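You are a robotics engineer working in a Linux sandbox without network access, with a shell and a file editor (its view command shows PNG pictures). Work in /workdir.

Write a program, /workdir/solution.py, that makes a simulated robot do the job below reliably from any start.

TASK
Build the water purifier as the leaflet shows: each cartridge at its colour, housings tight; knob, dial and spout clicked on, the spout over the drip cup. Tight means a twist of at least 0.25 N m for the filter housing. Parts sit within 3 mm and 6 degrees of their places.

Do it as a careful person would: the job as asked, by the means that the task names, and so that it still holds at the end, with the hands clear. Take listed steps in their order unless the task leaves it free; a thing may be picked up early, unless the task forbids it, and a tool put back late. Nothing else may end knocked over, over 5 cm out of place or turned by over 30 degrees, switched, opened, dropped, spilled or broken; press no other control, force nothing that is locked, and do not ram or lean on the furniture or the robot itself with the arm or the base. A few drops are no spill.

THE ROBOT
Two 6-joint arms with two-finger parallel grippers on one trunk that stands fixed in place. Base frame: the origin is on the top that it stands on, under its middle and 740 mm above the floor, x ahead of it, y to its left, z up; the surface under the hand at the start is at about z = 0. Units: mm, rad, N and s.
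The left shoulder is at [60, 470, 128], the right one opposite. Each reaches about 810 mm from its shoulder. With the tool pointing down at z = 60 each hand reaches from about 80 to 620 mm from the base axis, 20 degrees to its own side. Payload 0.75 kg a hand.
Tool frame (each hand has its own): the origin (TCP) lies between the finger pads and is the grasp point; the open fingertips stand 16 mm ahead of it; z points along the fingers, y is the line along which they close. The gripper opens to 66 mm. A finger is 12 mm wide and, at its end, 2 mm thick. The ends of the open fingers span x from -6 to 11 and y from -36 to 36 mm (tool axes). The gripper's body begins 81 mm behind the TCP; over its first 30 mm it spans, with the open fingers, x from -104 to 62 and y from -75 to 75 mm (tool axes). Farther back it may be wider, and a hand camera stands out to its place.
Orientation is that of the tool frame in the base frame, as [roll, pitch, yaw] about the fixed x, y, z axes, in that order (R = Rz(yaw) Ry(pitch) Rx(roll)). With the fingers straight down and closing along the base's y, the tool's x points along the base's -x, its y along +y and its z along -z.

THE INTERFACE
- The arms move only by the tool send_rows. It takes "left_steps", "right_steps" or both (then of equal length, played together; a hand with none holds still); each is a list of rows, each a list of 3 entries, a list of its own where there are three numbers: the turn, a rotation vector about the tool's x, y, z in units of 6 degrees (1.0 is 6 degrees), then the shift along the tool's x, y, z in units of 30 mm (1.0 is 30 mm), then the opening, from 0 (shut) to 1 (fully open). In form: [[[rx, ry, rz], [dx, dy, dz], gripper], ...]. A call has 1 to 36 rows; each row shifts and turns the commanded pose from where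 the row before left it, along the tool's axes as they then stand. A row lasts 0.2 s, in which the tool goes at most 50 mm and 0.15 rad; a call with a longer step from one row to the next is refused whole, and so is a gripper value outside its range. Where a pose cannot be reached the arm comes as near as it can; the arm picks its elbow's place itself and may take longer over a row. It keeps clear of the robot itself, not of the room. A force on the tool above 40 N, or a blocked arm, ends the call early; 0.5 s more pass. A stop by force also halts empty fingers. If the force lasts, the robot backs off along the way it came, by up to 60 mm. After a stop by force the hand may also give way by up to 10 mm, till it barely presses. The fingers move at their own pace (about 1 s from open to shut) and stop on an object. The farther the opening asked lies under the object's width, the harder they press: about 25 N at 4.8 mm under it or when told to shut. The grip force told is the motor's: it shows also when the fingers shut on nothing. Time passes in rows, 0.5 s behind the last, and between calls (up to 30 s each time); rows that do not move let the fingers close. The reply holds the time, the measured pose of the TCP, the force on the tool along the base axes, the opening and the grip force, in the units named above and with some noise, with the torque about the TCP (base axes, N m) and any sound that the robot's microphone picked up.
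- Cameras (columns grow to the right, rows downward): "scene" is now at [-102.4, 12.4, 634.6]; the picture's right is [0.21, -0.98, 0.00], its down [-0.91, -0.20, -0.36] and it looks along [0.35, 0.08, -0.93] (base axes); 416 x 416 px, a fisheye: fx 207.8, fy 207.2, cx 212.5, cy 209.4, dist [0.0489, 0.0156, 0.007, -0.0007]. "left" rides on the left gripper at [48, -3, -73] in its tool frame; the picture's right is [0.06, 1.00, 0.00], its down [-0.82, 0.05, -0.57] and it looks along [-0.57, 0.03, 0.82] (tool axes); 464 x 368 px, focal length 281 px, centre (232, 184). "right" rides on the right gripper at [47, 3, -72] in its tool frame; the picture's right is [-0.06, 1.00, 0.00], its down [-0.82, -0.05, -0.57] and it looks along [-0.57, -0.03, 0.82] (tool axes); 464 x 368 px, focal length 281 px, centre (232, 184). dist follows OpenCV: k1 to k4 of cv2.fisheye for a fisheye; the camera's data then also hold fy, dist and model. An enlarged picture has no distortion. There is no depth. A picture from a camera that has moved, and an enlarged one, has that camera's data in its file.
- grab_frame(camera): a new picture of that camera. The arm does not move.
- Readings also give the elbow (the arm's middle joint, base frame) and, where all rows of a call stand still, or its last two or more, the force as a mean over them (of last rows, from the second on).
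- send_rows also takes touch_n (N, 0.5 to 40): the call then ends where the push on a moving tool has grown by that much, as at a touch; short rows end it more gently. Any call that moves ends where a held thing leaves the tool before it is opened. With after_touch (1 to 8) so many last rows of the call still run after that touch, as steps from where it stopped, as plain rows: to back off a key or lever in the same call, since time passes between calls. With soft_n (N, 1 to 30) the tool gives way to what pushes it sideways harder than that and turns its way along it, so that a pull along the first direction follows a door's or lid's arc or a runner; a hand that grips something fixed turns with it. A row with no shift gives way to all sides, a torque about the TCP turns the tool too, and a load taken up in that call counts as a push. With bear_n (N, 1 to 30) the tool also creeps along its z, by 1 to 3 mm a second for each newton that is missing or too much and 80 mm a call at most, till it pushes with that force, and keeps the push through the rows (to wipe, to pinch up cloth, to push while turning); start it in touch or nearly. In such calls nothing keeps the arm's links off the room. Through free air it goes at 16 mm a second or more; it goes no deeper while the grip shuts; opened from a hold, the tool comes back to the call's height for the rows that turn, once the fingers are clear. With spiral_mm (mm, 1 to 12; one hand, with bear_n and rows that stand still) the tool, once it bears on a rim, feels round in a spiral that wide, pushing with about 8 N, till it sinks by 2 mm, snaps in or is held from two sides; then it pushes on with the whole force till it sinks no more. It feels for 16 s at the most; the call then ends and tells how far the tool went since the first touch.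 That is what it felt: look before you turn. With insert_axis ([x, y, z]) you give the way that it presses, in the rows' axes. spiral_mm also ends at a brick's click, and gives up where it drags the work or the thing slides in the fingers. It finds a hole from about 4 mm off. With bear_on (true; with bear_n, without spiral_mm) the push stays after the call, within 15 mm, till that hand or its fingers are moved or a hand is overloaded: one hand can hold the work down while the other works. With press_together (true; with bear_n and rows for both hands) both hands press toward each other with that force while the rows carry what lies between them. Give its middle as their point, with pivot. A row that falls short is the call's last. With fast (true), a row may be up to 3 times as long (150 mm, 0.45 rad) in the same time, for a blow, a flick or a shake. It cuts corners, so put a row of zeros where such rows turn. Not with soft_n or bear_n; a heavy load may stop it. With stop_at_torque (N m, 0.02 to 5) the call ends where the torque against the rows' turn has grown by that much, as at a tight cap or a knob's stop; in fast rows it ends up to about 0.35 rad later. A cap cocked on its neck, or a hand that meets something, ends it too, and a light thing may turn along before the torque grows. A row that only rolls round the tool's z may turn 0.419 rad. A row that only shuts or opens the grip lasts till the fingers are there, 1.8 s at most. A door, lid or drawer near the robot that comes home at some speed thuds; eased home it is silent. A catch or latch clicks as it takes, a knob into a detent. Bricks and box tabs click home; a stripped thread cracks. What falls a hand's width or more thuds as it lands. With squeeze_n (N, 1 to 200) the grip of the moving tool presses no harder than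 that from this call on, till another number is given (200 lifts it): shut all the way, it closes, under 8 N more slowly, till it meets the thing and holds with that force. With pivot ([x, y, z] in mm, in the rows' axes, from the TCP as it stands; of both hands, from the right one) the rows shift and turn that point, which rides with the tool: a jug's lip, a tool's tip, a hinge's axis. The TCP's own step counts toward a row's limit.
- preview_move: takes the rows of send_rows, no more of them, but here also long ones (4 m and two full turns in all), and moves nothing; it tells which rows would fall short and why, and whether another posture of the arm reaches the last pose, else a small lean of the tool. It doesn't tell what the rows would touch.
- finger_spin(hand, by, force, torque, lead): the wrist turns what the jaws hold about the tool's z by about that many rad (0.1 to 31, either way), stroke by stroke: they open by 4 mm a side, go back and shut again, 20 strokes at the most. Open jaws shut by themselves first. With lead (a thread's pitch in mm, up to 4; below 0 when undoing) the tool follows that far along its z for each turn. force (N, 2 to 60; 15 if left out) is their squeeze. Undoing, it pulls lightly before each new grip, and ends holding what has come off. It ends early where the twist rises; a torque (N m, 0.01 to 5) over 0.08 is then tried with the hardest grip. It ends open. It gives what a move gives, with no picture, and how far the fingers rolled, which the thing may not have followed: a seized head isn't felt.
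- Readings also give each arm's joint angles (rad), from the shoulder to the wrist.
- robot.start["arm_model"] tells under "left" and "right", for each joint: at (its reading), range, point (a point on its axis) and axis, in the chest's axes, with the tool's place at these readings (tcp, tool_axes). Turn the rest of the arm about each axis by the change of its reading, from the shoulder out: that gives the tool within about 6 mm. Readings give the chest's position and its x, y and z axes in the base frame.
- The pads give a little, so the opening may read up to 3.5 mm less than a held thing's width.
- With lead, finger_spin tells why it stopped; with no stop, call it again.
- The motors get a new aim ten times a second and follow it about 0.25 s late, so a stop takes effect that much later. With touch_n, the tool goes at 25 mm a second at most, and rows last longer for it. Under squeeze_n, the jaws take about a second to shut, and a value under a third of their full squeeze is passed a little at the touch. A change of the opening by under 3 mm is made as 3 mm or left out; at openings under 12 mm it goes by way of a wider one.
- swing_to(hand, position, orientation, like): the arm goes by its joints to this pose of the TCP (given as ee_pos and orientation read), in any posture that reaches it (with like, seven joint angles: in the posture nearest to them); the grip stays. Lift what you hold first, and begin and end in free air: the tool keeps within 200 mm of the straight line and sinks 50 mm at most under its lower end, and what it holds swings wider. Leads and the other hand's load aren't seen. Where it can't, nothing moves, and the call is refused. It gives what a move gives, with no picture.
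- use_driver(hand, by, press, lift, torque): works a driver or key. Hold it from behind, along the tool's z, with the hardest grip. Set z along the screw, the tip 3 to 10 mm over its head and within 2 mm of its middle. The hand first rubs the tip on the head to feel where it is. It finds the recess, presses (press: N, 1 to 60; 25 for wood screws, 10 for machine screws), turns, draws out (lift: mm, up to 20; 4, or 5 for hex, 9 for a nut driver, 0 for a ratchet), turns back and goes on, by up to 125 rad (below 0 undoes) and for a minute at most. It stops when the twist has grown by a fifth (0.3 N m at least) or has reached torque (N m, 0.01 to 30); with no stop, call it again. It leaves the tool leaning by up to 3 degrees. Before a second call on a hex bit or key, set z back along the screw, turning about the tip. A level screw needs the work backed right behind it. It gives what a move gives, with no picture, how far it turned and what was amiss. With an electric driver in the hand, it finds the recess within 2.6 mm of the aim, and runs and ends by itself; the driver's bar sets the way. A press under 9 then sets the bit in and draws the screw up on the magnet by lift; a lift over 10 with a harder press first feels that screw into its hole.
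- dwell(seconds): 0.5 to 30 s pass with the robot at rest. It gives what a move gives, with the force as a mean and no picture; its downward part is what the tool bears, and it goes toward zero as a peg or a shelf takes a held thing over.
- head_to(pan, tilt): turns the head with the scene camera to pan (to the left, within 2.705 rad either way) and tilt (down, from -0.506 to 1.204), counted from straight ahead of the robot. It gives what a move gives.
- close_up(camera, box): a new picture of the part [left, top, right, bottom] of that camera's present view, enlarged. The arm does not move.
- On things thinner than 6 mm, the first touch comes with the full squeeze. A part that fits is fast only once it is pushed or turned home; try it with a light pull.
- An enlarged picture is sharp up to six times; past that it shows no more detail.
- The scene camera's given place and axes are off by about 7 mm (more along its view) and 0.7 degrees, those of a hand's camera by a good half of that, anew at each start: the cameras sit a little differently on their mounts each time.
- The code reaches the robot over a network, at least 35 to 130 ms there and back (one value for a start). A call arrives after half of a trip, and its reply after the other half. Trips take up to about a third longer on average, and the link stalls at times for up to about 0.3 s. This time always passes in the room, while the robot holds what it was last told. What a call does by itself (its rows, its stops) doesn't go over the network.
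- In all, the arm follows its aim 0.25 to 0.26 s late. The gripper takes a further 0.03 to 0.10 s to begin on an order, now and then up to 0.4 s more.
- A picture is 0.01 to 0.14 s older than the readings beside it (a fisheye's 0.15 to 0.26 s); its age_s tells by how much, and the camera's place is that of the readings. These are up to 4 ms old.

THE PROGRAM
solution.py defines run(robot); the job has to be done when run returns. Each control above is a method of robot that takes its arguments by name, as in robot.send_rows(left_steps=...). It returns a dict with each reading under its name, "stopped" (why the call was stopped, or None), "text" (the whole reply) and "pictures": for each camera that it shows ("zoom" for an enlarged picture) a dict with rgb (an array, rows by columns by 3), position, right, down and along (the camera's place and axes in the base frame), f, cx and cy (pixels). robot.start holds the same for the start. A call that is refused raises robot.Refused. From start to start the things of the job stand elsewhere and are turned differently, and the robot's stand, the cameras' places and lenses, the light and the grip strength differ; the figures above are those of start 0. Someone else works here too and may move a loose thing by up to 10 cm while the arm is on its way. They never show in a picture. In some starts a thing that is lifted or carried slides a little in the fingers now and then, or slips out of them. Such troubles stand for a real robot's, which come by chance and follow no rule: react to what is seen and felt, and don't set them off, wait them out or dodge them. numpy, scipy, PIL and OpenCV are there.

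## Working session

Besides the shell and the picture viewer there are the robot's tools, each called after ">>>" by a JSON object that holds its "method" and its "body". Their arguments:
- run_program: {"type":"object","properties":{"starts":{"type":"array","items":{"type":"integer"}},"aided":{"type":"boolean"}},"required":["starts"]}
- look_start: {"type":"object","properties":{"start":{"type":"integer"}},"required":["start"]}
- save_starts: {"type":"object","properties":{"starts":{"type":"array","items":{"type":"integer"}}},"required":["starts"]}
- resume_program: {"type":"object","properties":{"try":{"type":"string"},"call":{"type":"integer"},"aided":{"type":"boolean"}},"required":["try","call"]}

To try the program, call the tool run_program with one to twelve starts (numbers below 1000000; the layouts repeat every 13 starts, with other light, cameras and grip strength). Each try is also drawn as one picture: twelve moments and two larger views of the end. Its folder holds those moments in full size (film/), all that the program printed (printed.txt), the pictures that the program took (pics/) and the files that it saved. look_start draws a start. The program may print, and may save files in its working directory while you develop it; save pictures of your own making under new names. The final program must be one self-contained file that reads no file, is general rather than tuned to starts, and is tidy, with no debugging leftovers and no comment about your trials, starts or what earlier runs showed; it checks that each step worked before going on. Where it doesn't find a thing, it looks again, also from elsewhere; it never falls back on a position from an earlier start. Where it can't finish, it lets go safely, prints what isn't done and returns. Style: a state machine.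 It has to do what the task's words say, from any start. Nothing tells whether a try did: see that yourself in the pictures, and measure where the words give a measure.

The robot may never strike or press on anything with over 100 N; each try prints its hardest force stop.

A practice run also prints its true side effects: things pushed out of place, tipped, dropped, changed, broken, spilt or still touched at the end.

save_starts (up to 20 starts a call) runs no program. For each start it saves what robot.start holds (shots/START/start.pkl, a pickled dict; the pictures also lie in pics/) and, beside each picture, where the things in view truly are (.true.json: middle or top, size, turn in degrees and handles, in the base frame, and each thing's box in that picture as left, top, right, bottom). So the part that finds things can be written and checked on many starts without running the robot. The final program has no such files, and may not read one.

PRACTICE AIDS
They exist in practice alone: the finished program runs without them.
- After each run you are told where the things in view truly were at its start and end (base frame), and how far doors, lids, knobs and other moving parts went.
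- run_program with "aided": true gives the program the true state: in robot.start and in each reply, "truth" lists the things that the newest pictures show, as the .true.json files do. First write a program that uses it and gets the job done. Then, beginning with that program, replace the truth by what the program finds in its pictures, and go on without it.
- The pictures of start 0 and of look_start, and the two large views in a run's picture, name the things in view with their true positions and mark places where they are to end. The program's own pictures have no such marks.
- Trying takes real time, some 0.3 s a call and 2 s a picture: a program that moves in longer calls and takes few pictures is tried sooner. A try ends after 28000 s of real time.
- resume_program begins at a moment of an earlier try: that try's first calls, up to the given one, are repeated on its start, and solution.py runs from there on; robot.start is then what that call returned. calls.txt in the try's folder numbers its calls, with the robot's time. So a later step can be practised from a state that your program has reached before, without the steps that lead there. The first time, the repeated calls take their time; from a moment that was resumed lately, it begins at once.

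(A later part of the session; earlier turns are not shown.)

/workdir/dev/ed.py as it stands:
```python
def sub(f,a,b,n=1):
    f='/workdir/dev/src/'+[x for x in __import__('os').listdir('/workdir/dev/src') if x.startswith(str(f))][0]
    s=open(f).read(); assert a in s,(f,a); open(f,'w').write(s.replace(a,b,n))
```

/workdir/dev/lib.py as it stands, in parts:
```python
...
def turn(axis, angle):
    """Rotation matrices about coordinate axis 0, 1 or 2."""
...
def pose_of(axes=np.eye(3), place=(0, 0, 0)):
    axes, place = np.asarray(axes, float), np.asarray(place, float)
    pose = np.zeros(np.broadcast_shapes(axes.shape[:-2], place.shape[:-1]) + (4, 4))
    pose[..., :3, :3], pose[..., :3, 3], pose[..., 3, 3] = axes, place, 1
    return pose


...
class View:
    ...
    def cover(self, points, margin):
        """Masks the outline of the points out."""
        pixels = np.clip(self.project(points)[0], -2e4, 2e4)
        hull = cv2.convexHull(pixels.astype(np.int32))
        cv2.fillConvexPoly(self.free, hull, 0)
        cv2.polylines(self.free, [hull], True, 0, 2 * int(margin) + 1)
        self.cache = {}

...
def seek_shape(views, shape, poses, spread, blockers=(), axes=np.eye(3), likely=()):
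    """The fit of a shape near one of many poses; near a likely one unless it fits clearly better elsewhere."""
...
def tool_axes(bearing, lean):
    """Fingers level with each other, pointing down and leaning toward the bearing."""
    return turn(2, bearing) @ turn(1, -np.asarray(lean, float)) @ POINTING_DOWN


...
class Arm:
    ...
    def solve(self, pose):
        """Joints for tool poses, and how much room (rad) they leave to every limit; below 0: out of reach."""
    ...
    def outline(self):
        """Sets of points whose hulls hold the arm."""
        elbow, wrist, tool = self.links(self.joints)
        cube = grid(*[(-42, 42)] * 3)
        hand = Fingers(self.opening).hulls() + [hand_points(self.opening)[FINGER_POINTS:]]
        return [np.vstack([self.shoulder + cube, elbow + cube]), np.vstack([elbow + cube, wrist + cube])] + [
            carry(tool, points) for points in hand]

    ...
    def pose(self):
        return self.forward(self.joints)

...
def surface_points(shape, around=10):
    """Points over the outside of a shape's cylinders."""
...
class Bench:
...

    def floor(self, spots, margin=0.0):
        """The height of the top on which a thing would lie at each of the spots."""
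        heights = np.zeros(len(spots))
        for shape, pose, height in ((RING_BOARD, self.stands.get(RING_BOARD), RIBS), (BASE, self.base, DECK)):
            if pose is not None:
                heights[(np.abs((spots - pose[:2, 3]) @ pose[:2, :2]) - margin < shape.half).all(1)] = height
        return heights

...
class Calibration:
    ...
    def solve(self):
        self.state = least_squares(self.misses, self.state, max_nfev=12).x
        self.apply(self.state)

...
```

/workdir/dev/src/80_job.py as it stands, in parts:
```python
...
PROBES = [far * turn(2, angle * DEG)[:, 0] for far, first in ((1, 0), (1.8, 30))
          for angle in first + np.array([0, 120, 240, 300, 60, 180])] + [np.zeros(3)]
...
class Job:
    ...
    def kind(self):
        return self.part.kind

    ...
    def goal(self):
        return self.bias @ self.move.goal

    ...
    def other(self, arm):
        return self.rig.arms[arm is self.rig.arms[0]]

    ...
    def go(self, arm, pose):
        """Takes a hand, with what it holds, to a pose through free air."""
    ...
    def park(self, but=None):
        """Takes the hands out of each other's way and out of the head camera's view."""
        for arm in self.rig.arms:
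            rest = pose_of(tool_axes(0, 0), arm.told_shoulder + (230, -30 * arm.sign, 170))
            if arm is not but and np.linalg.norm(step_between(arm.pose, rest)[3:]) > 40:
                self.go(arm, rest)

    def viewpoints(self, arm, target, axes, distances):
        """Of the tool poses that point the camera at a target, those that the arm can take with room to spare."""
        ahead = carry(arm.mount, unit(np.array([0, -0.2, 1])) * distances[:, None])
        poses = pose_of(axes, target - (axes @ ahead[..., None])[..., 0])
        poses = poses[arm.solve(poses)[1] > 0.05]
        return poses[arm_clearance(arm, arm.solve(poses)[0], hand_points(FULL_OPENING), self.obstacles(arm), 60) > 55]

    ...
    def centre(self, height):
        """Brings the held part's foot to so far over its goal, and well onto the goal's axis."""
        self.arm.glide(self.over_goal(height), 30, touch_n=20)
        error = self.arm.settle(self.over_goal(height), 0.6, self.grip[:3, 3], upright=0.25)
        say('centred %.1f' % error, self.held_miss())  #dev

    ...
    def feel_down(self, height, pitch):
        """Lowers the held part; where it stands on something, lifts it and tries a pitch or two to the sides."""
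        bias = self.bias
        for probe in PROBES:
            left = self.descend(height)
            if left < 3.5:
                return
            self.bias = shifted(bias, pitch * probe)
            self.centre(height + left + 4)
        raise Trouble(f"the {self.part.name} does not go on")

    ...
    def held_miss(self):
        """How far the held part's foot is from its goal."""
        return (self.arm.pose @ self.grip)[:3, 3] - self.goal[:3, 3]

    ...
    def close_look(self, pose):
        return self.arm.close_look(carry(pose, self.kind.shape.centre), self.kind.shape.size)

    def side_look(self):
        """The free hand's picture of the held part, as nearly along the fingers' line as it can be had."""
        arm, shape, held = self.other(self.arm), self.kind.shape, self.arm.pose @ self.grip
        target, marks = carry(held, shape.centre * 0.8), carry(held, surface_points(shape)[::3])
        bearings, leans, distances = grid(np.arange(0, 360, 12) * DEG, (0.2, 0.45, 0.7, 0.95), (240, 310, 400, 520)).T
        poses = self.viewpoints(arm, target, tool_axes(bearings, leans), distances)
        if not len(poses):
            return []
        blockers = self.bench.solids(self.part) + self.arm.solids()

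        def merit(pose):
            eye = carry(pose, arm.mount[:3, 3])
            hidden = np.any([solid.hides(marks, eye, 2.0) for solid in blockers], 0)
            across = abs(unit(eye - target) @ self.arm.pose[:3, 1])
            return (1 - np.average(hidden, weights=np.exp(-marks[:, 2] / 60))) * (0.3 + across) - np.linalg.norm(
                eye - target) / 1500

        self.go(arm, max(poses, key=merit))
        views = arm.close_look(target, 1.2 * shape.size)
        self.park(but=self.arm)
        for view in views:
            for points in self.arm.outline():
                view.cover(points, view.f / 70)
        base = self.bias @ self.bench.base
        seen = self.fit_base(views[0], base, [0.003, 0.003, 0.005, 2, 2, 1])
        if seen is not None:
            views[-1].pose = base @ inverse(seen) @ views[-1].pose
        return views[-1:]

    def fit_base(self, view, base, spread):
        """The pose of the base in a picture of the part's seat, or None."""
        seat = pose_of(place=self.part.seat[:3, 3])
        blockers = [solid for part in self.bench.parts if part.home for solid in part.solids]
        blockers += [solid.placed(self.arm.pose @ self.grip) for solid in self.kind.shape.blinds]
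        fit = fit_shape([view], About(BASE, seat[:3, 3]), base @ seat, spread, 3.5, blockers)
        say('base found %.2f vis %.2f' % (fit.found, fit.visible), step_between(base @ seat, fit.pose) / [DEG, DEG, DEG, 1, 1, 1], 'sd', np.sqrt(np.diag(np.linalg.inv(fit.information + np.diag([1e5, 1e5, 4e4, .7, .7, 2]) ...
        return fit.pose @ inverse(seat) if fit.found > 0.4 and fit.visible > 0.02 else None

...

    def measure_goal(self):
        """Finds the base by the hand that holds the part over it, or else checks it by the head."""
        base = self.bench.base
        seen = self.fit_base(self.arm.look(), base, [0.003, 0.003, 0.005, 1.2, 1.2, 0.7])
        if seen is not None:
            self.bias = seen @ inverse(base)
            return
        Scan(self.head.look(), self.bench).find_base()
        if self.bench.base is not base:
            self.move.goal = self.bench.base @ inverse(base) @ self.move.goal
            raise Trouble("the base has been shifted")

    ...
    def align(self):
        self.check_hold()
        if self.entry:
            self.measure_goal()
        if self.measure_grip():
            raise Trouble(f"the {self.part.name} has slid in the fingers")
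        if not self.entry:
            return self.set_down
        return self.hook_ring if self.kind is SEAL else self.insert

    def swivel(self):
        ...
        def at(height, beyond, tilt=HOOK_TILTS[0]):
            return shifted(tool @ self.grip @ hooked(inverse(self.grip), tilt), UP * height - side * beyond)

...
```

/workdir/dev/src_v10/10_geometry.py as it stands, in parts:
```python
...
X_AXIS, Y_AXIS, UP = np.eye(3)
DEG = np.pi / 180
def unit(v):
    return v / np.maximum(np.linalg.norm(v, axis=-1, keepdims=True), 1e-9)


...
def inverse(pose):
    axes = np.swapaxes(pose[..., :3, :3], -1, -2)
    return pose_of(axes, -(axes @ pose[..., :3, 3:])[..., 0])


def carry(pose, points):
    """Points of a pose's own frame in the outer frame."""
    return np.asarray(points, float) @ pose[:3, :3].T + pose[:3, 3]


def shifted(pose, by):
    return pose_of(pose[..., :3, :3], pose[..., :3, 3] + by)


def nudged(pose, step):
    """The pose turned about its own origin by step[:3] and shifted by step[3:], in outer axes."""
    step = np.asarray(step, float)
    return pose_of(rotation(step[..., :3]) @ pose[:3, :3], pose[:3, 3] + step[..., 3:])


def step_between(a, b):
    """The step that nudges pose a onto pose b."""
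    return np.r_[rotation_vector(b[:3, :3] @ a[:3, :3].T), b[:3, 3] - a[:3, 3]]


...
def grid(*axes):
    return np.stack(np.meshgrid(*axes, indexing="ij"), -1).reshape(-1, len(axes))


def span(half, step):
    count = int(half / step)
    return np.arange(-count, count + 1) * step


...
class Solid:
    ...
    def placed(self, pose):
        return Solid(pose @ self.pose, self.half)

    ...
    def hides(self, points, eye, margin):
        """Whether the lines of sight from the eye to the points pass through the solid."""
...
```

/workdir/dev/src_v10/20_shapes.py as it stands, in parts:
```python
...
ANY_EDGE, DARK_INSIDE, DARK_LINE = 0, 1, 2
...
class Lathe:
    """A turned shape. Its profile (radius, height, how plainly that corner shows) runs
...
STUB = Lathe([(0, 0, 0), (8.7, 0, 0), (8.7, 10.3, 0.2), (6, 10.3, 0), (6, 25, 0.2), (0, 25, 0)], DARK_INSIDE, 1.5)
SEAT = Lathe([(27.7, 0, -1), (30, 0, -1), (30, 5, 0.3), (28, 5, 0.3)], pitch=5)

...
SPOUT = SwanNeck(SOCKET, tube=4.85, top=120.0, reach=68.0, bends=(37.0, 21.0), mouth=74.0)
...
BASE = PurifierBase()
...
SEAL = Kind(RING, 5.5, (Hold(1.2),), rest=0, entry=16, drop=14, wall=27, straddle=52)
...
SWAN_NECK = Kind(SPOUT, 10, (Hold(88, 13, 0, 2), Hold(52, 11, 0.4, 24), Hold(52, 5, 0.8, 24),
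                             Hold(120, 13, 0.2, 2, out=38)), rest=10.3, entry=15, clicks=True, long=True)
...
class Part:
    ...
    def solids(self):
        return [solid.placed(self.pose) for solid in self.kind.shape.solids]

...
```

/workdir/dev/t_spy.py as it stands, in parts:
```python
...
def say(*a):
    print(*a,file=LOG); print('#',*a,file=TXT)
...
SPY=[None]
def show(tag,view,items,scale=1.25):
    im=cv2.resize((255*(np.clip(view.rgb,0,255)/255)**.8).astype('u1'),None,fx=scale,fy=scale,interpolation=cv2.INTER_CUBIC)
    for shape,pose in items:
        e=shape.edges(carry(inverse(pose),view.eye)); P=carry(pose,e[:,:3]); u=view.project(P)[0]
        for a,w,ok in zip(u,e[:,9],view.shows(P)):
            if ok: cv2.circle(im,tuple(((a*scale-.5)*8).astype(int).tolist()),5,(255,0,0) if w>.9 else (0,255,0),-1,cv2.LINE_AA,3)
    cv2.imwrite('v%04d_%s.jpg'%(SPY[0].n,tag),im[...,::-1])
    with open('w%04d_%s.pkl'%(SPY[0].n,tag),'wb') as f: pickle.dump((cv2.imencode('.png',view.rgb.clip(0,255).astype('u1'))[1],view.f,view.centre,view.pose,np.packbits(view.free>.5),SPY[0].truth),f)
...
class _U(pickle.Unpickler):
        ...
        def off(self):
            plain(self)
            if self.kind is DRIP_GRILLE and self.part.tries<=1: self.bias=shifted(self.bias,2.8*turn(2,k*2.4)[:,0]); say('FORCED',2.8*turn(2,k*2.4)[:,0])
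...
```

```bash
cd /workdir/dev; cat > e.py <<'EOF'
from ed import sub
import re
s=open('src/80_job.py').read()
a=s.index('    def side_look(self):'); b=s.index('    def fit_base(self')
s=s[:a]+'''    def outlooks(self, target, marks, weights=None):
        """The free hand's poses for looking at a target, where they look from, and how much they see of the marks."""
        arm = self.other(self.arm)
        bearings, leans, distances = grid(np.arange(0, 360, 12) * DEG, (0.2, 0.45, 0.7, 0.95), (240, 310, 400, 520)).T
        poses = self.viewpoints(arm, target, tool_axes(bearings, leans), distances)
        eyes = (poses @ arm.mount)[:, :3, 3]
        blockers = [solid for part in self.bench.parts if part.home for solid in part.solids] + self.arm.solids()
        hidden = [np.average(np.any([solid.hides(marks, eye, 2.0) for solid in blockers], 0), weights=weights)
                  for eye in eyes]
        return poses, eyes - target, 1 - np.array(hidden)

    def look_from(self, pose, target, size):
        """The free hand's pictures of a target that the working hand is at."""
        arm = self.other(self.arm)
        self.go(arm, pose)
        views = arm.close_look(target, size)
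        for view, points in product(views, self.arm.outline()):
            view.cover(points, view.f / 70)
        return views

    def side_look(self):
        """The free hand's picture of the held part, as nearly along the fingers' line as it can be had."""
        shape, held = self.kind.shape, self.arm.pose @ self.grip
        target, marks = carry(held, shape.centre * 0.8), carry(held, surface_points(shape)[::3])
        poses, ways, shown = self.outlooks(target, marks, np.exp(-marks[:, 2] / 60))
        if not len(poses):
            return []
        merit = shown * (0.3 + np.abs(unit(ways) @ self.arm.pose[:3, 1])) - np.linalg.norm(ways, axis=1) / 1500
        views = self.look_from(poses[merit.argmax()], target, 1.2 * shape.size)
        self.park(but=self.arm)
        base = self.bias @ self.bench.base
        seen = self.fit_base(views[0], base, [0.003, 0.003, 0.005, 2, 2, 1])
        if seen is not None:
            views[-1].pose = base @ inverse(seen) @ views[-1].pose
        return views[-1:]

    def stub_looks(self):
        """The free hand's pictures of the spout's stub and what is over it, from two sides well apart."""
        target = self.goal[:3, 3] + 22 * UP
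        marks = target + grid((-9, 9), (-9, 9), (-17, -9, 3, 15, 30))
        poses, ways, shown = self.outlooks(target, marks)
        if not len(poses):
            return []
        merit = shown ** 2 - np.linalg.norm(ways, axis=1) / 1500 - 0.5 * np.abs(unit(ways)[:, 2] - 0.5)
        apart = np.linalg.norm(np.cross(unit(ways)[:, None], unit(ways)), axis=-1)
        pair = np.unravel_index(np.argmax(merit[:, None] + merit + 1.5 * np.minimum(apart, 0.85)), apart.shape)
        say('pair', shown[list(pair)], ways[list(pair)].round().tolist(), apart[pair])  #dev
        return [self.look_from(poses[i], target, 70)[-1] for i in set(pair)]

'''+s[b:]
open('src/80_job.py','w').write(s)
sub(80,'''    def measure_goal(self):''','''    def measure_socket(self):
        """Finds how the held spout stands to its stub, and takes that for its grip. Returns by how much it was off."""
        held, stub = self.arm.pose @ self.grip, shifted(self.bias @ self.bench.base, self.bench.base[:3, :3] @ BASE.stub)
        information, pull = np.diag(1 / np.square([0.03, 0.03, 0.005, 3, 3, 3])), np.zeros(6)
        blockers = [solid for part in self.bench.parts if part.home for solid in part.kind.shape.blinds_at(part.pose)]
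        for view in self.stub_looks():
            axes = view.pose[:3, :3]
            around = grid(span(9, 0.6), span(9, 0.6), [0]) @ axes.T
            seat = seek_shape([view], SPIGOT, shifted(stub, around), [0.002] * 3 + [4, 4, 0.5], blockers, axes)
            show('stub', view, [(SPIGOT, seat.pose)]); before = step_between(stub, seat.pose)[3:] @ axes  #dev
            view.pose = shifted(view.pose, (stub - seat.pose)[:3, 3])
            guesses = nudged(held, np.c_[np.outer(span(0.15, 0.03), axes[:, 2]), np.zeros((11, 3))])
            fit = seek_shape([view], SPOUT, shifted(guesses[:, None], around).reshape(-1, 4, 4),
                             [0.01, 0.01, 0.05, 4, 4, 0.5], blockers, axes)
            say('socket', 'stub %.2f/%.2f vis %.2f' % (seat.found, seat.outline, seat.visible), before, 'spout %.2f/%.2f w%.2f vis %.2f' % (fit.found, fit.outline, fit.worst, fit.visible), step_between(held, fit.pose)[:3] @ axes / DEG, step_between(held, fit.pose)[3:] @ axes); show('socket', view, [(SPOUT, fit.pose), (SPIGOT, stub)])  #dev
            if min(seat.outline, fit.outline) > 0.5:
                information += fit.information
                pull += fit.information @ step_between(held, fit.pose)
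        step = np.linalg.solve(information, pull)
        say('line-up', step / [DEG, DEG, DEG, 1, 1, 1], 'miss', self.held_miss())  #dev
        self.grip = inverse(self.arm.pose) @ nudged(held, step)
        return np.linalg.norm(step * (60, 60, 0, 1, 1, 0.3))

    def measure_goal(self):''')
sub(80,'''        blockers = [solid for part in self.bench.parts if part.home for solid in part.kind.shape.blinds_at(part.pose)]
''','''        blockers = self.bench.built()
''')
sub(80,'''        blockers = [solid for part in self.bench.parts if part.home for solid in part.solids] + self.arm.solids()
''','''        blockers = self.bench.solids(self.part) + self.arm.solids()
''')
sub(80,'''        blockers = [solid for part in self.bench.parts if part.home for solid in part.solids]
        blockers += [solid.placed(self.arm.pose @ self.grip) for solid in self.kind.shape.blinds]
''','''        blockers = self.bench.built() + [solid.placed(self.arm.pose @ self.grip) for solid in self.kind.shape.blinds]
''')
sub(55,'''    def floor(self, spots''','''    def built(self):
        """The solids of the parts that are on their seats."""
        return [solid for part in self.parts if part.home for solid in part.solids]

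    def floor(self, spots''')
sub(80,'''        marks = target + grid((-9, 9), (-9, 9), (-17, -9, 3, 15, 30))
''','''        marks = target + grid((-9, 9), (-9, 9), (-17, -9, 3, 15, 30))
''')
sub(80,'''        return self.hook_ring if self.kind is SEAL else self.insert
''','''        return {SEAL: self.hook_ring, SWAN_NECK: self.line_up}.get(self.kind, self.insert)

    def line_up(self):
        """Holds the spout just over its stub, and corrects for what the free hand sees there."""
        for _ in range(3):
            self.centre(self.entry + 8)
            if self.measure_socket() < 3:
                break
        self.park(but=self.arm)
        return self.insert
''')
sub(80,'''        bias = self.bias
        for probe in PROBES:
''','''        bias = self.bias
        for probe in PROBES[:2 + self.part.tries] if self.kind is SWAN_NECK else PROBES:
''')
sub(20,'''SEAT = Lathe(''','''SPIGOT = Lathe([(0, 10.3, -1), (6, 10.3, 0.3), (6, 25, 0.2), (0, 25, 0)], DARK_INSIDE, 0.8)  # what the collar leaves bare
SEAT = Lathe(''')
EOF
python3 e.py && python3 build.py t_spy.py && python3 undef.py; sed -n 1,62p src/20_shapes.py | grep -v "^$" | sed -n '18,60p'; sed -n '/def hides/,/^def /p' src/10_geometry.py
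```

```text
unused ['io', 'load_state', 'run', 'sys']
class Lathe:
    """A turned shape. Its profile (radius, height, how plainly that corner shows) runs
    outward along the bottom, up the outside and inward over the top. Its colour is
    sampled on a cylinder within it (radius, lowest and highest point). If its outline is alike
    from both ends, a mark tells them apart: that end (1 is the top), two radii, and the least contrast between them."""
    round = True
    def __init__(self, profile, kind=ANY_EDGE, pitch=2.5, within=(0, 0, 0), mark=None):
        self.profile = np.array(profile, float)
        self.kind, self.pitch, self.mark = kind, pitch, mark
        corners = self.profile[:, :2]
        self.radius, self.height = corners.max(0)
        self.centre, self.size = UP * self.height / 2, np.hypot(2 * self.radius, self.height)
        run = np.roll(corners, -1, 0) - corners
        self.normals = unit(np.stack([run[:, 1], -run[:, 0]], 1))
        self.solids = self.blinds = [cylinder(self.radius, 0, self.height)]
        bore = corners[:, 0].min()
        if bore > self.height / 2:
            wall = carry(pose_of(place=self.centre), turn(2, np.arange(13) * 30 * DEG)[..., 0] * (bore + self.radius) / 2)
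            self.blinds = [rod(a, b, np.hypot(self.radius - bore, self.height) / 2.4) for a, b in zip(wall, wall[1:])]
        angles = np.arange(34) * 2.4
        self.samples = np.c_[within[0] * np.cos(angles), within[0] * np.sin(angles), np.linspace(*within[1:], 34)]
        section = np.zeros((int(self.height * 8) + 16, int(self.radius * 8) + 16), np.uint8)
        cv2.fillPoly(section, [np.round(corners * 8 + (0, 8)).astype(np.int32)], 1)
        self.section = cv2.erode(section, np.ones((5, 5), np.uint8))
    def hidden(self, points, eye):
        steps = np.geomspace(0.7, 2 * self.radius + self.height, 28)[:, None, None]
        p = points + steps * unit(eye - points)
        row = np.clip(p[..., 2] * 8 + 8.5, 0, self.section.shape[0] - 1).astype(int)
        column = np.clip(np.hypot(p[..., 0], p[..., 1]) * 8 + 0.5, 0, self.section.shape[1] - 1).astype(int)
        return self.section[row, column].any(0)
    def edges(self, eye):
        rows = []
        away, bearing = np.hypot(eye[0], eye[1]), np.arctan2(eye[1], eye[0])
    def hides(self, points, eye, margin):
        """Whether the lines of sight from the eye to the points pass through the solid."""
        back = inverse(self.pose)
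        p = carry(back, points)
        d = carry(back, eye) - p
        d[np.abs(d) < 1e-9] = 1e-9
        half = np.add(self.half, margin)
        flat = slice(2, 3) if len(half) == 2 else slice(0, 3)
        limit = half[-1:] if len(half) == 2 else half
        a, b = (-limit - p[:, flat]) / d[:, flat], (limit - p[:, flat]) / d[:, flat]
        enter, leave = np.minimum(a, b).max(1), np.maximum(a, b).min(1)
        if len(half) == 2:
            dd = (d[:, :2] ** 2).sum(1)
            middle = -(p[:, :2] * d[:, :2]).sum(1) / dd
            chord = middle ** 2 - ((p[:, :2] ** 2).sum(1) - half[0] ** 2) / dd
            root = np.sqrt(np.maximum(chord, 0))
            enter, leave = np.maximum(enter, middle - root), np.minimum(leave, middle + root)
        return (np.maximum(enter, 0) < leave) & (leave < 1)


def cylinder(radius, low, high, at=(0, 0)):
```

```bash
cd /workdir/dev; cat > e.py <<'EOF'
from ed import sub
s=open('src/80_job.py').read()
a=s.index('    def measure_socket(self):'); b=s.index('    def measure_goal(self')
s=s[:a]+'''    def measure_socket(self):
        """Finds how the held spout stands to its stub, and takes that for its grip. Returns by how much it was off."""
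        held, stub = self.arm.pose @ self.grip, self.bias @ self.bench.base @ pose_of(place=BASE.stub)
        information, pull = np.diag(1 / np.square([0.03, 0.03, 0.005, 3, 3, 3])), np.zeros(6)
        for views in self.stub_looks():
            axes, blockers = views[0].pose[:3, :3], self.bench.built()
            around = grid(span(9, 0.9), span(9, 0.9), [0]) @ axes.T
            seat = seek_shape(views, SPIGOT, shifted(stub, around), [0.002] * 3 + [4, 4, 0.5], blockers, axes)
            show('wide', views[0], [(SPIGOT, stub), (SPOUT, held)]); show('stub', views[-1], [(SPIGOT, stub), (SPOUT, held)]); before = step_between(stub, seat.pose)[3:] @ axes; pickle.dump((held, stub, [(b.pose, b.half) for b in blockers]), open('k%04d.pkl' % SPY[0].n, 'wb'))  #dev
            for view in views:
                view.pose = shifted(view.pose, (stub - seat.pose)[:3, 3])
            leaning = nudged(held, np.outer(span(0.15, 0.025), np.r_[axes[:, 2], 0, 0, 0]))
            fit = seek_shape(views, SPOUT, shifted(leaning[:, None], around).reshape(-1, 4, 4),
                             [0.01, 0.01, 0.05, 4, 4, 0.5], blockers, axes, [held])
            say('socket', 'stub %.2f/%.2f vis %.2f' % (seat.found, seat.outline, seat.visible), before, 'spout %.2f/%.2f w%.2f vis %.2f' % (fit.found, fit.outline, fit.worst, fit.visible), step_between(held, fit.pose)[:3] @ axes / DEG, step_between(held, fit.pose)[3:] @ axes); show('socket', views[-1], [(SPOUT, fit.pose), (SPIGOT, stub)])  #dev
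            if min(seat.outline, fit.outline) > 0.45:
                information += fit.information
                pull += fit.information @ step_between(held, fit.pose)
        step = np.linalg.solve(information, pull)
        say('line-up', step / [DEG, DEG, DEG, 1, 1, 1], 'miss', self.held_miss())  #dev
        self.grip = inverse(self.arm.pose) @ nudged(held, step)
        return np.linalg.norm(step * (60, 60, 0, 1, 1, 0.3))

'''+s[b:]
open('src/80_job.py','w').write(s)
sub(80,'''        marks = target + grid((-9, 9), (-9, 9), (-17, -9, 3, 15, 30))
''','''        marks = target + np.c_[13 * turn(2, np.arange(40) * 2.4)[:, :2, 0], np.linspace(-17, 30, 40)]
''')
sub(80,'''        return [self.look_from(poses[i], target, 70)[-1] for i in set(pair)]
''','''        return (self.look_from(poses[i], target, 70) for i in set(pair))
''')
EOF
python3 e.py && python3 build.py t_spy.py && python3 undef.py
```

```text
unused ['io', 'load_state', 'run', 'sys']
```

>>> {"method": "run_program", "body": {"starts": [1010,1012,1014,1015,1016,1018,1019], "aided": true}}

```text
start 1010: the program ran to its end; ended at 318 s after 172 calls; force stops 0; side effects: none; picture: runs/054_start1010/film.png
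truly, at the start (base frame, mm): purifier base middle [327.0, -36.0, 28.0], turned 3.0 degrees; sealing ring middle [423.0, 181.0, 17.0], turned -95.0 degrees; sediment cartridge middle [316.0, -404.0, 48.0], turned -72.0 degrees; sealing ring middle [432.0, 271.0, 17.0], turned -95.0 degrees; carbon cartridge middle [255.0, -433.0, 48.0], turned -88.0 degrees; sealing ring middle [440.0, 360.0, 17.0], turned -95.0 degrees; membrane cartridge middle [317.0, -299.0, 48.0], turned 81.0 degrees; spout collar middle [310.0, 142.0, 5.0], turned 127.0 degrees; drip cup middle [235.0, -280.0, 11.0], turned -179.0 degrees; drip grille middle [223.0, 337.0, 5.0], turned -138.0 degrees; filter housing middle [346.0, -172.0, 57.0], turned -97.0 degrees; filter housing middle [421.0, -318.0, 29.0], turned -98.0 degrees; filter housing middle [405.0, -482.0, 29.0], turned -176.0 degrees; swan-neck spout middle [229.0, -182.0, 73.0], turned -103.0 degrees; flow knob middle [513.0, -340.0, 10.0], turned -134.0 degrees; month dial middle [136.0, -244.0, 7.0], turned -30.0 degrees
truly, at the end (base frame, mm): purifier base middle [327.0, -36.0, 28.0], turned 3.0 degrees; sealing ring middle [423.0, 181.0, 17.0], turned -95.0 degrees; sediment cartridge middle [316.0, -404.0, 48.0], turned -72.0 degrees; sealing ring middle [432.0, 271.0, 17.0], turned -95.0 degrees; carbon cartridge middle [255.0, -433.0, 48.0], turned -88.0 degrees; sealing ring middle [440.0, 360.0, 17.0], turned -95.0 degrees; membrane cartridge middle [317.0, -299.0, 48.0], turned 81.0 degrees; spout collar middle [452.0, 5.0, 31.0], turned 162.0 degrees; drip cup middle [235.0, -280.0, 11.0], turned -179.0 degrees; drip grille middle [223.0, 337.0, 5.0], turned -138.0 degrees; filter housing middle [346.0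, -172.0, 57.0], turned -97.0 degrees; filter housing middle [421.0, -318.0, 29.0], turned -98.0 degrees; filter housing middle [405.0, -482.0, 29.0], turned -176.0 degrees; swan-neck spout middle [453.0, -26.0, 99.0], turned 1.0 degrees; flow knob middle [513.0, -340.0, 10.0], turned -134.0 degrees; month dial middle [136.0, -244.0, 7.0], turned -30.0 degrees
setback: the spout collar is not where it was
the purifier is built

start 1012: the program ran to its end; ended at 264 s after 144 calls; force stops 0; side effects: none; picture: runs/054_start1012/film.png
truly, at the start (base frame, mm): purifier base middle [357.0, -3.0, 28.0], turned -100.0 degrees; sealing ring middle [373.0, 223.0, 17.0], turned -86.0 degrees; sediment cartridge middle [171.0, -320.0, 48.0], turned -119.0 degrees; sealing ring middle [366.0, 313.0, 17.0], turned -86.0 degrees; carbon cartridge middle [195.0, -393.0, 48.0], turned 96.0 degrees; sealing ring middle [359.0, 402.0, 17.0], turned -86.0 degrees; membrane cartridge middle [297.0, -301.0, 48.0], turned 77.0 degrees; spout collar middle [203.0, 188.0, 5.0], turned -73.0 degrees; drip cup middle [251.0, -479.0, 11.0], turned 59.0 degrees; drip grille middle [277.0, 401.0, 5.0], turned 119.0 degrees; filter housing middle [462.0, -251.0, 29.0], turned 178.0 degrees; filter housing middle [370.0, -317.0, 29.0], turned 87.0 degrees; filter housing middle [480.0, -406.0, 29.0], turned 159.0 degrees; swan-neck spout middle [260.0, -231.0, 73.0], turned -89.0 degrees; flow knob middle [131.0, -218.0, 10.0], turned -12.0 degrees; month dial middle [143.0, -122.0, 7.0], turned -100.0 degrees
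truly, at the end (base frame, mm): purifier base middle [357.0, -3.0, 28.0], turned -100.0 degrees; sealing ring middle [373.0, 223.0, 17.0], turned -86.0 degrees; sediment cartridge middle [171.0, -320.0, 48.0], turned -119.0 degrees; sealing ring middle [366.0, 313.0, 17.0], turned -86.0 degrees; carbon cartridge middle [195.0, -393.0, 48.0], turned 96.0 degrees; sealing ring middle [359.0, 402.0, 17.0], turned -86.0 degrees; membrane cartridge middle [297.0, -301.0, 48.0], turned 77.0 degrees; spout collar middle [367.0, -135.0, 31.0], turned -77.0 degrees; drip cup middle [251.0, -479.0, 11.0], turned 59.0 degrees; drip grille middle [277.0, 401.0, 5.0], turned 119.0 degrees; filter housing middle [462.0, -251.0, 29.0], turned 178.0 degrees; filter housing middle [370.0, -317.0, 29.0], turned 87.0 degrees; filter housing middle [480.0, -406.0, 29.0], turned 159.0 degrees; swan-neck spout middle [338.0, -128.0, 99.0], turned -102.0 degrees; flow knob middle [131.0, -218.0, 10.0], turned -12.0 degrees; month dial middle [143.0, -122.0, 7.0], turned -100.0 degrees
the purifier is built

start 1014: the program ran to its end; ended at 848 s after 397 calls; force stops 0; side effects: none; picture: runs/054_start1014/film.png
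truly, at the start (base frame, mm): purifier base middle [273.0, 33.0, 28.0], turned 156.0 degrees; sealing ring middle [377.0, 315.0, 17.0], turned -79.0 degrees; sediment cartridge middle [318.0, -372.0, 48.0], turned -26.0 degrees; sealing ring middle [360.0, 403.0, 17.0], turned -79.0 degrees; carbon cartridge middle [261.0, -470.0, 48.0], turned -103.0 degrees; sealing ring middle [343.0, 492.0, 17.0], turned -79.0 degrees; membrane cartridge middle [395.0, -259.0, 48.0], turned 60.0 degrees; spout collar middle [248.0, 264.0, 5.0], turned -68.0 degrees; drip cup middle [196.0, -228.0, 11.0], turned 112.0 degrees; drip grille middle [494.0, 448.0, 5.0], turned -50.0 degrees; filter housing middle [464.0, -160.0, 29.0], turned -14.0 degrees; filter housing middle [493.0, -298.0, 57.0], turned -85.0 degrees; filter housing middle [445.0, -403.0, 29.0], turned -160.0 degrees; swan-neck spout middle [313.0, -147.0, 73.0], turned -104.0 degrees; flow knob middle [80.0, -260.0, 10.0], turned 38.0 degrees; month dial middle [193.0, -303.0, 7.0], turned 97.0 degrees
truly, at the end (base frame, mm): purifier base middle [273.0, 33.0, 28.0], turned 156.0 degrees; sealing ring middle [377.0, 315.0, 17.0], turned -79.0 degrees; sediment cartridge middle [318.0, -372.0, 48.0], turned -26.0 degrees; sealing ring middle [360.0, 403.0, 17.0], turned -79.0 degrees; carbon cartridge middle [261.0, -470.0, 48.0], turned -103.0 degrees; sealing ring middle [343.0, 492.0, 17.0], turned -79.0 degrees; membrane cartridge middle [395.0, -259.0, 48.0], turned 60.0 degrees; spout collar middle [143.0, 52.0, 31.0], turned 61.0 degrees; drip cup middle [196.0, -228.0, 11.0], turned 112.0 degrees; drip grille middle [494.0, 448.0, 5.0], turned -50.0 degrees; filter housing middle [464.0, -160.0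, 29.0], turned -14.0 degrees; filter housing middle [493.0, -298.0, 57.0], turned -85.0 degrees; filter housing middle [445.0, -403.0, 29.0], turned -160.0 degrees; swan-neck spout middle [103.0, 57.0, 20.0], turned 11.0 degrees; flow knob middle [80.0, -260.0, 10.0], turned 38.0 degrees; month dial middle [193.0, -303.0, 7.0], turned 97.0 degrees
setback: the right arm was stopped: out of reach
setback: there is no place to set the spout down
setback: the right arm was stopped: out of reach
setback: the spout has not stayed where it was put
setback: no hand can bring the spout to its place
setback: the spout is not where it was
setback: no hand can bring the spout to its place
setback: no hand can bring the spout to its place
setback: no hand can bring the spout to its place
setback: no hand can bring the spout to its place
setback: no hand can bring the spout to its place
setback: the spout is not where it was
setback: no hand can bring the spout to its place
setback: the spout is not to be seen
setback: no hand can bring the spout to its place
setback: no hand can bring the spout to its place
not done: spout

start 1015: the program ran to its end; ended at 311 s after 176 calls; force stops 0; side effects: none; picture: runs/054_start1015/film.png
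truly, at the start (base frame, mm): purifier base middle [243.0, -9.0, 28.0], turned 87.0 degrees; sealing ring middle [394.0, 170.0, 17.0], turned -93.0 degrees; sediment cartridge middle [324.0, -387.0, 48.0], turned -77.0 degrees; sealing ring middle [399.0, 260.0, 17.0], turned -93.0 degrees; carbon cartridge middle [311.0, -448.0, 48.0], turned -93.0 degrees; sealing ring middle [405.0, 350.0, 17.0], turned -93.0 degrees; membrane cartridge middle [344.0, -317.0, 48.0], turned 93.0 degrees; spout collar middle [487.0, -50.0, 5.0], turned 112.0 degrees; drip cup middle [196.0, -439.0, 11.0], turned 104.0 degrees; drip grille middle [504.0, 209.0, 5.0], turned -167.0 degrees; filter housing middle [457.0, -195.0, 29.0], turned 67.0 degrees; filter housing middle [453.0, -311.0, 29.0], turned 4.0 degrees; filter housing middle [415.0, -480.0, 29.0], turned 157.0 degrees; swan-neck spout middle [291.0, -237.0, 73.0], turned -80.0 degrees; flow knob middle [476.0, -382.0, 10.0], turned 127.0 degrees; month dial middle [126.0, -290.0, 7.0], turned 80.0 degrees
truly, at the end (base frame, mm): purifier base middle [243.0, -9.0, 28.0], turned 87.0 degrees; sealing ring middle [394.0, 170.0, 17.0], turned -93.0 degrees; sediment cartridge middle [324.0, -387.0, 48.0], turned -77.0 degrees; sealing ring middle [399.0, 260.0, 17.0], turned -93.0 degrees; carbon cartridge middle [311.0, -448.0, 48.0], turned -93.0 degrees; sealing ring middle [405.0, 350.0, 17.0], turned -93.0 degrees; membrane cartridge middle [344.0, -317.0, 48.0], turned 93.0 degrees; spout collar middle [215.0, 120.0, 31.0], turned 96.0 degrees; drip cup middle [196.0, -439.0, 11.0], turned 104.0 degrees; drip grille middle [504.0, 209.0, 5.0], turned -167.0 degrees; filter housing middle [457.0, -195.0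, 29.0], turned 67.0 degrees; filter housing middle [453.0, -311.0, 29.0], turned 4.0 degrees; filter housing middle [415.0, -480.0, 29.0], turned 157.0 degrees; swan-neck spout middle [246.0, 118.0, 99.0], turned 86.0 degrees; flow knob middle [476.0, -382.0, 10.0], turned 127.0 degrees; month dial middle [126.0, -290.0, 7.0], turned 80.0 degrees
setback: a straight move leaves the arm's reach
the purifier is built

start 1016: the program ran to its end; ended at 1972 s after 1160 calls; force stops 2, the hardest at 42 N; side effects: none; picture: runs/054_start1016/film.png
truly, at the start (base frame, mm): purifier base middle [301.0, -6.0, 28.0], turned -94.0 degrees; sealing ring middle [339.0, 240.0, 17.0], turned -92.0 degrees; sediment cartridge middle [306.0, -378.0, 48.0], turned -127.0 degrees; sealing ring middle [343.0, 330.0, 17.0], turned -92.0 degrees; carbon cartridge middle [278.0, -508.0, 48.0], turned -112.0 degrees; sealing ring middle [346.0, 419.0, 17.0], turned -92.0 degrees; membrane cartridge middle [378.0, -318.0, 48.0], turned 9.0 degrees; spout collar middle [437.0, 26.0, 5.0], turned 36.0 degrees; drip cup middle [158.0, -49.0, 11.0], turned -156.0 degrees; drip grille middle [160.0, 108.0, 5.0], turned -17.0 degrees; filter housing middle [368.0, -227.0, 57.0], turned -88.0 degrees; filter housing middle [486.0, -342.0, 29.0], turned 0.0 degrees; filter housing middle [524.0, -465.0, 29.0], turned 176.0 degrees; swan-neck spout middle [210.0, -223.0, 73.0], turned -97.0 degrees; flow knob middle [335.0, -463.0, 10.0], turned -86.0 degrees; month dial middle [85.0, -239.0, 7.0], turned -165.0 degrees
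truly, at the end (base frame, mm): purifier base middle [301.0, -5.0, 28.0], turned -94.0 degrees; sealing ring middle [339.0, 240.0, 17.0], turned -92.0 degrees; sediment cartridge middle [306.0, -378.0, 48.0], turned -127.0 degrees; sealing ring middle [343.0, 330.0, 17.0], turned -92.0 degrees; carbon cartridge middle [278.0, -508.0, 48.0], turned -112.0 degrees; sealing ring middle [346.0, 419.0, 17.0], turned -92.0 degrees; membrane cartridge middle [378.0, -318.0, 48.0], turned 9.0 degrees; spout collar middle [326.0, -135.0, 31.0], turned -45.0 degrees; drip cup middle [158.0, -49.0, 11.0], turned -156.0 degrees; drip grille middle [160.0, 108.0, 5.0], turned -17.0 degrees; filter housing middle [368.0, -227.0, 57.0], turned -88.0 degrees; filter housing middle [486.0, -342.0, 29.0], turned 0.0 degrees; filter housing middle [524.0, -465.0, 29.0], turned 176.0 degrees; swan-neck spout middle [276.0, -164.0, 25.0], turned 108.0 degrees; flow knob middle [335.0, -463.0, 10.0], turned -86.0 degrees; month dial middle [85.0, -239.0, 7.0], turned -165.0 degrees
setback: the spout does not go on
setback: the spout does not go on
setback: the spout does not go on
setback: the spout does not go on
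setback: the spout does not go on
setback: the spout does not go on
setback: the spout has not clicked on
setback: the spout has not clicked on
setback: the spout has not clicked on
setback: the spout has not clicked on
setback: the spout has not clicked on
setback: the spout has not clicked on
setback: the spout has not clicked on
setback: the spout is not where it was
setback: the spout is not to be seen
setback: the spout is not where it was
setback: the spout is not where it was
setback: the spout is not where it was
setback: the spout is not to be seen
setback: the spout is not where it was
setback: the spout is not where it was
setback: the spout is not where it was
setback: the spout is not to be seen
setback: the spout is not where it was
setback: the spout is not where it was
setback: the spout is not where it was
not done: spout

start 1018: the program ran to its end; ended at 262 s after 139 calls; force stops 0; side effects: none; picture: runs/054_start1018/film.png
truly, at the start (base frame, mm): purifier base middle [368.0, -38.0, 28.0], turned -89.0 degrees; sealing ring middle [353.0, 227.0, 17.0], turned -79.0 degrees; sediment cartridge middle [333.0, -438.0, 48.0], turned -56.0 degrees; sealing ring middle [336.0, 315.0, 17.0], turned -79.0 degrees; carbon cartridge middle [370.0, -507.0, 48.0], turned -167.0 degrees; sealing ring middle [319.0, 404.0, 17.0], turned -79.0 degrees; membrane cartridge middle [347.0, -369.0, 48.0], turned -92.0 degrees; spout collar middle [227.0, 102.0, 5.0], turned 127.0 degrees; drip cup middle [171.0, -83.0, 11.0], turned 148.0 degrees; drip grille middle [448.0, 306.0, 5.0], turned 99.0 degrees; filter housing middle [582.0, -209.0, 29.0], turned -19.0 degrees; filter housing middle [448.0, -290.0, 29.0], turned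 -119.0 degrees; filter housing middle [478.0, -428.0, 57.0], turned -86.0 degrees; swan-neck spout middle [270.0, -289.0, 73.0], turned -93.0 degrees; flow knob middle [243.0, -137.0, 10.0], turned 95.0 degrees; month dial middle [134.0, -207.0, 7.0], turned 164.0 degrees
truly, at the end (base frame, mm): purifier base middle [368.0, -38.0, 28.0], turned -89.0 degrees; sealing ring middle [353.0, 227.0, 17.0], turned -79.0 degrees; sediment cartridge middle [333.0, -438.0, 48.0], turned -56.0 degrees; sealing ring middle [336.0, 315.0, 17.0], turned -79.0 degrees; carbon cartridge middle [370.0, -507.0, 48.0], turned -167.0 degrees; sealing ring middle [319.0, 404.0, 17.0], turned -79.0 degrees; membrane cartridge middle [347.0, -369.0, 48.0], turned -92.0 degrees; spout collar middle [405.0, -164.0, 31.0], turned 108.0 degrees; drip cup middle [171.0, -83.0, 11.0], turned 148.0 degrees; drip grille middle [448.0, 306.0, 5.0], turned 99.0 degrees; filter housing middle [582.0, -209.0, 29.0], turned -19.0 degrees; filter housing middle [448.0, -290.0, 29.0], turned -119.0 degrees; filter housing middle [478.0, -428.0, 57.0], turned -86.0 degrees; swan-neck spout middle [374.0, -164.0, 99.0], turned -90.0 degrees; flow knob middle [243.0, -137.0, 10.0], turned 95.0 degrees; month dial middle [134.0, -207.0, 7.0], turned 164.0 degrees
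the purifier is built

start 1019: the program ran to its end; ended at 278 s after 157 calls; force stops 0; side effects: none; picture: runs/054_start1019/film.png
truly, at the start (base frame, mm): purifier base middle [401.0, -55.0, 28.0], turned -103.0 degrees; sealing ring middle [362.0, 173.0, 17.0], turned -90.0 degrees; sediment cartridge middle [377.0, -386.0, 48.0], turned -158.0 degrees; sealing ring middle [362.0, 263.0, 17.0], turned -90.0 degrees; carbon cartridge middle [348.0, -519.0, 48.0], turned -57.0 degrees; sealing ring middle [361.0, 353.0, 17.0], turned -90.0 degrees; membrane cartridge middle [426.0, -316.0, 48.0], turned -80.0 degrees; spout collar middle [189.0, 72.0, 5.0], turned 56.0 degrees; drip cup middle [198.0, -135.0, 11.0], turned -42.0 degrees; drip grille middle [600.0, 370.0, 5.0], turned -138.0 degrees; filter housing middle [535.0, -316.0, 29.0], turned -65.0 degrees; filter housing middle [501.0, -413.0, 29.0], turned 177.0 degrees; filter housing middle [486.0, -531.0, 29.0], turned -98.0 degrees; swan-neck spout middle [326.0, -274.0, 73.0], turned -90.0 degrees; flow knob middle [205.0, -48.0, 10.0], turned 6.0 degrees; month dial middle [237.0, -251.0, 7.0], turned 8.0 degrees
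truly, at the end (base frame, mm): purifier base middle [401.0, -55.0, 28.0], turned -103.0 degrees; sealing ring middle [362.0, 173.0, 17.0], turned -90.0 degrees; sediment cartridge middle [377.0, -386.0, 48.0], turned -158.0 degrees; sealing ring middle [362.0, 263.0, 17.0], turned -90.0 degrees; carbon cartridge middle [348.0, -519.0, 48.0], turned -57.0 degrees; sealing ring middle [361.0, 353.0, 17.0], turned -90.0 degrees; membrane cartridge middle [426.0, -316.0, 48.0], turned -80.0 degrees; spout collar middle [406.0, -186.0, 31.0], turned 15.0 degrees; drip cup middle [198.0, -135.0, 11.0], turned -42.0 degrees; drip grille middle [600.0, 370.0, 5.0], turned -138.0 degrees; filter housing middle [535.0, -316.0, 29.0], turned -65.0 degrees; filter housing middle [501.0, -413.0, 29.0], turned 177.0 degrees; filter housing middle [486.0, -531.0, 29.0], turned -98.0 degrees; swan-neck spout middle [376.0, -177.0, 99.0], turned -107.0 degrees; flow knob middle [205.0, -48.0, 10.0], turned 6.0 degrees; month dial middle [237.0, -251.0, 7.0], turned 8.0 degrees
the purifier is built
```

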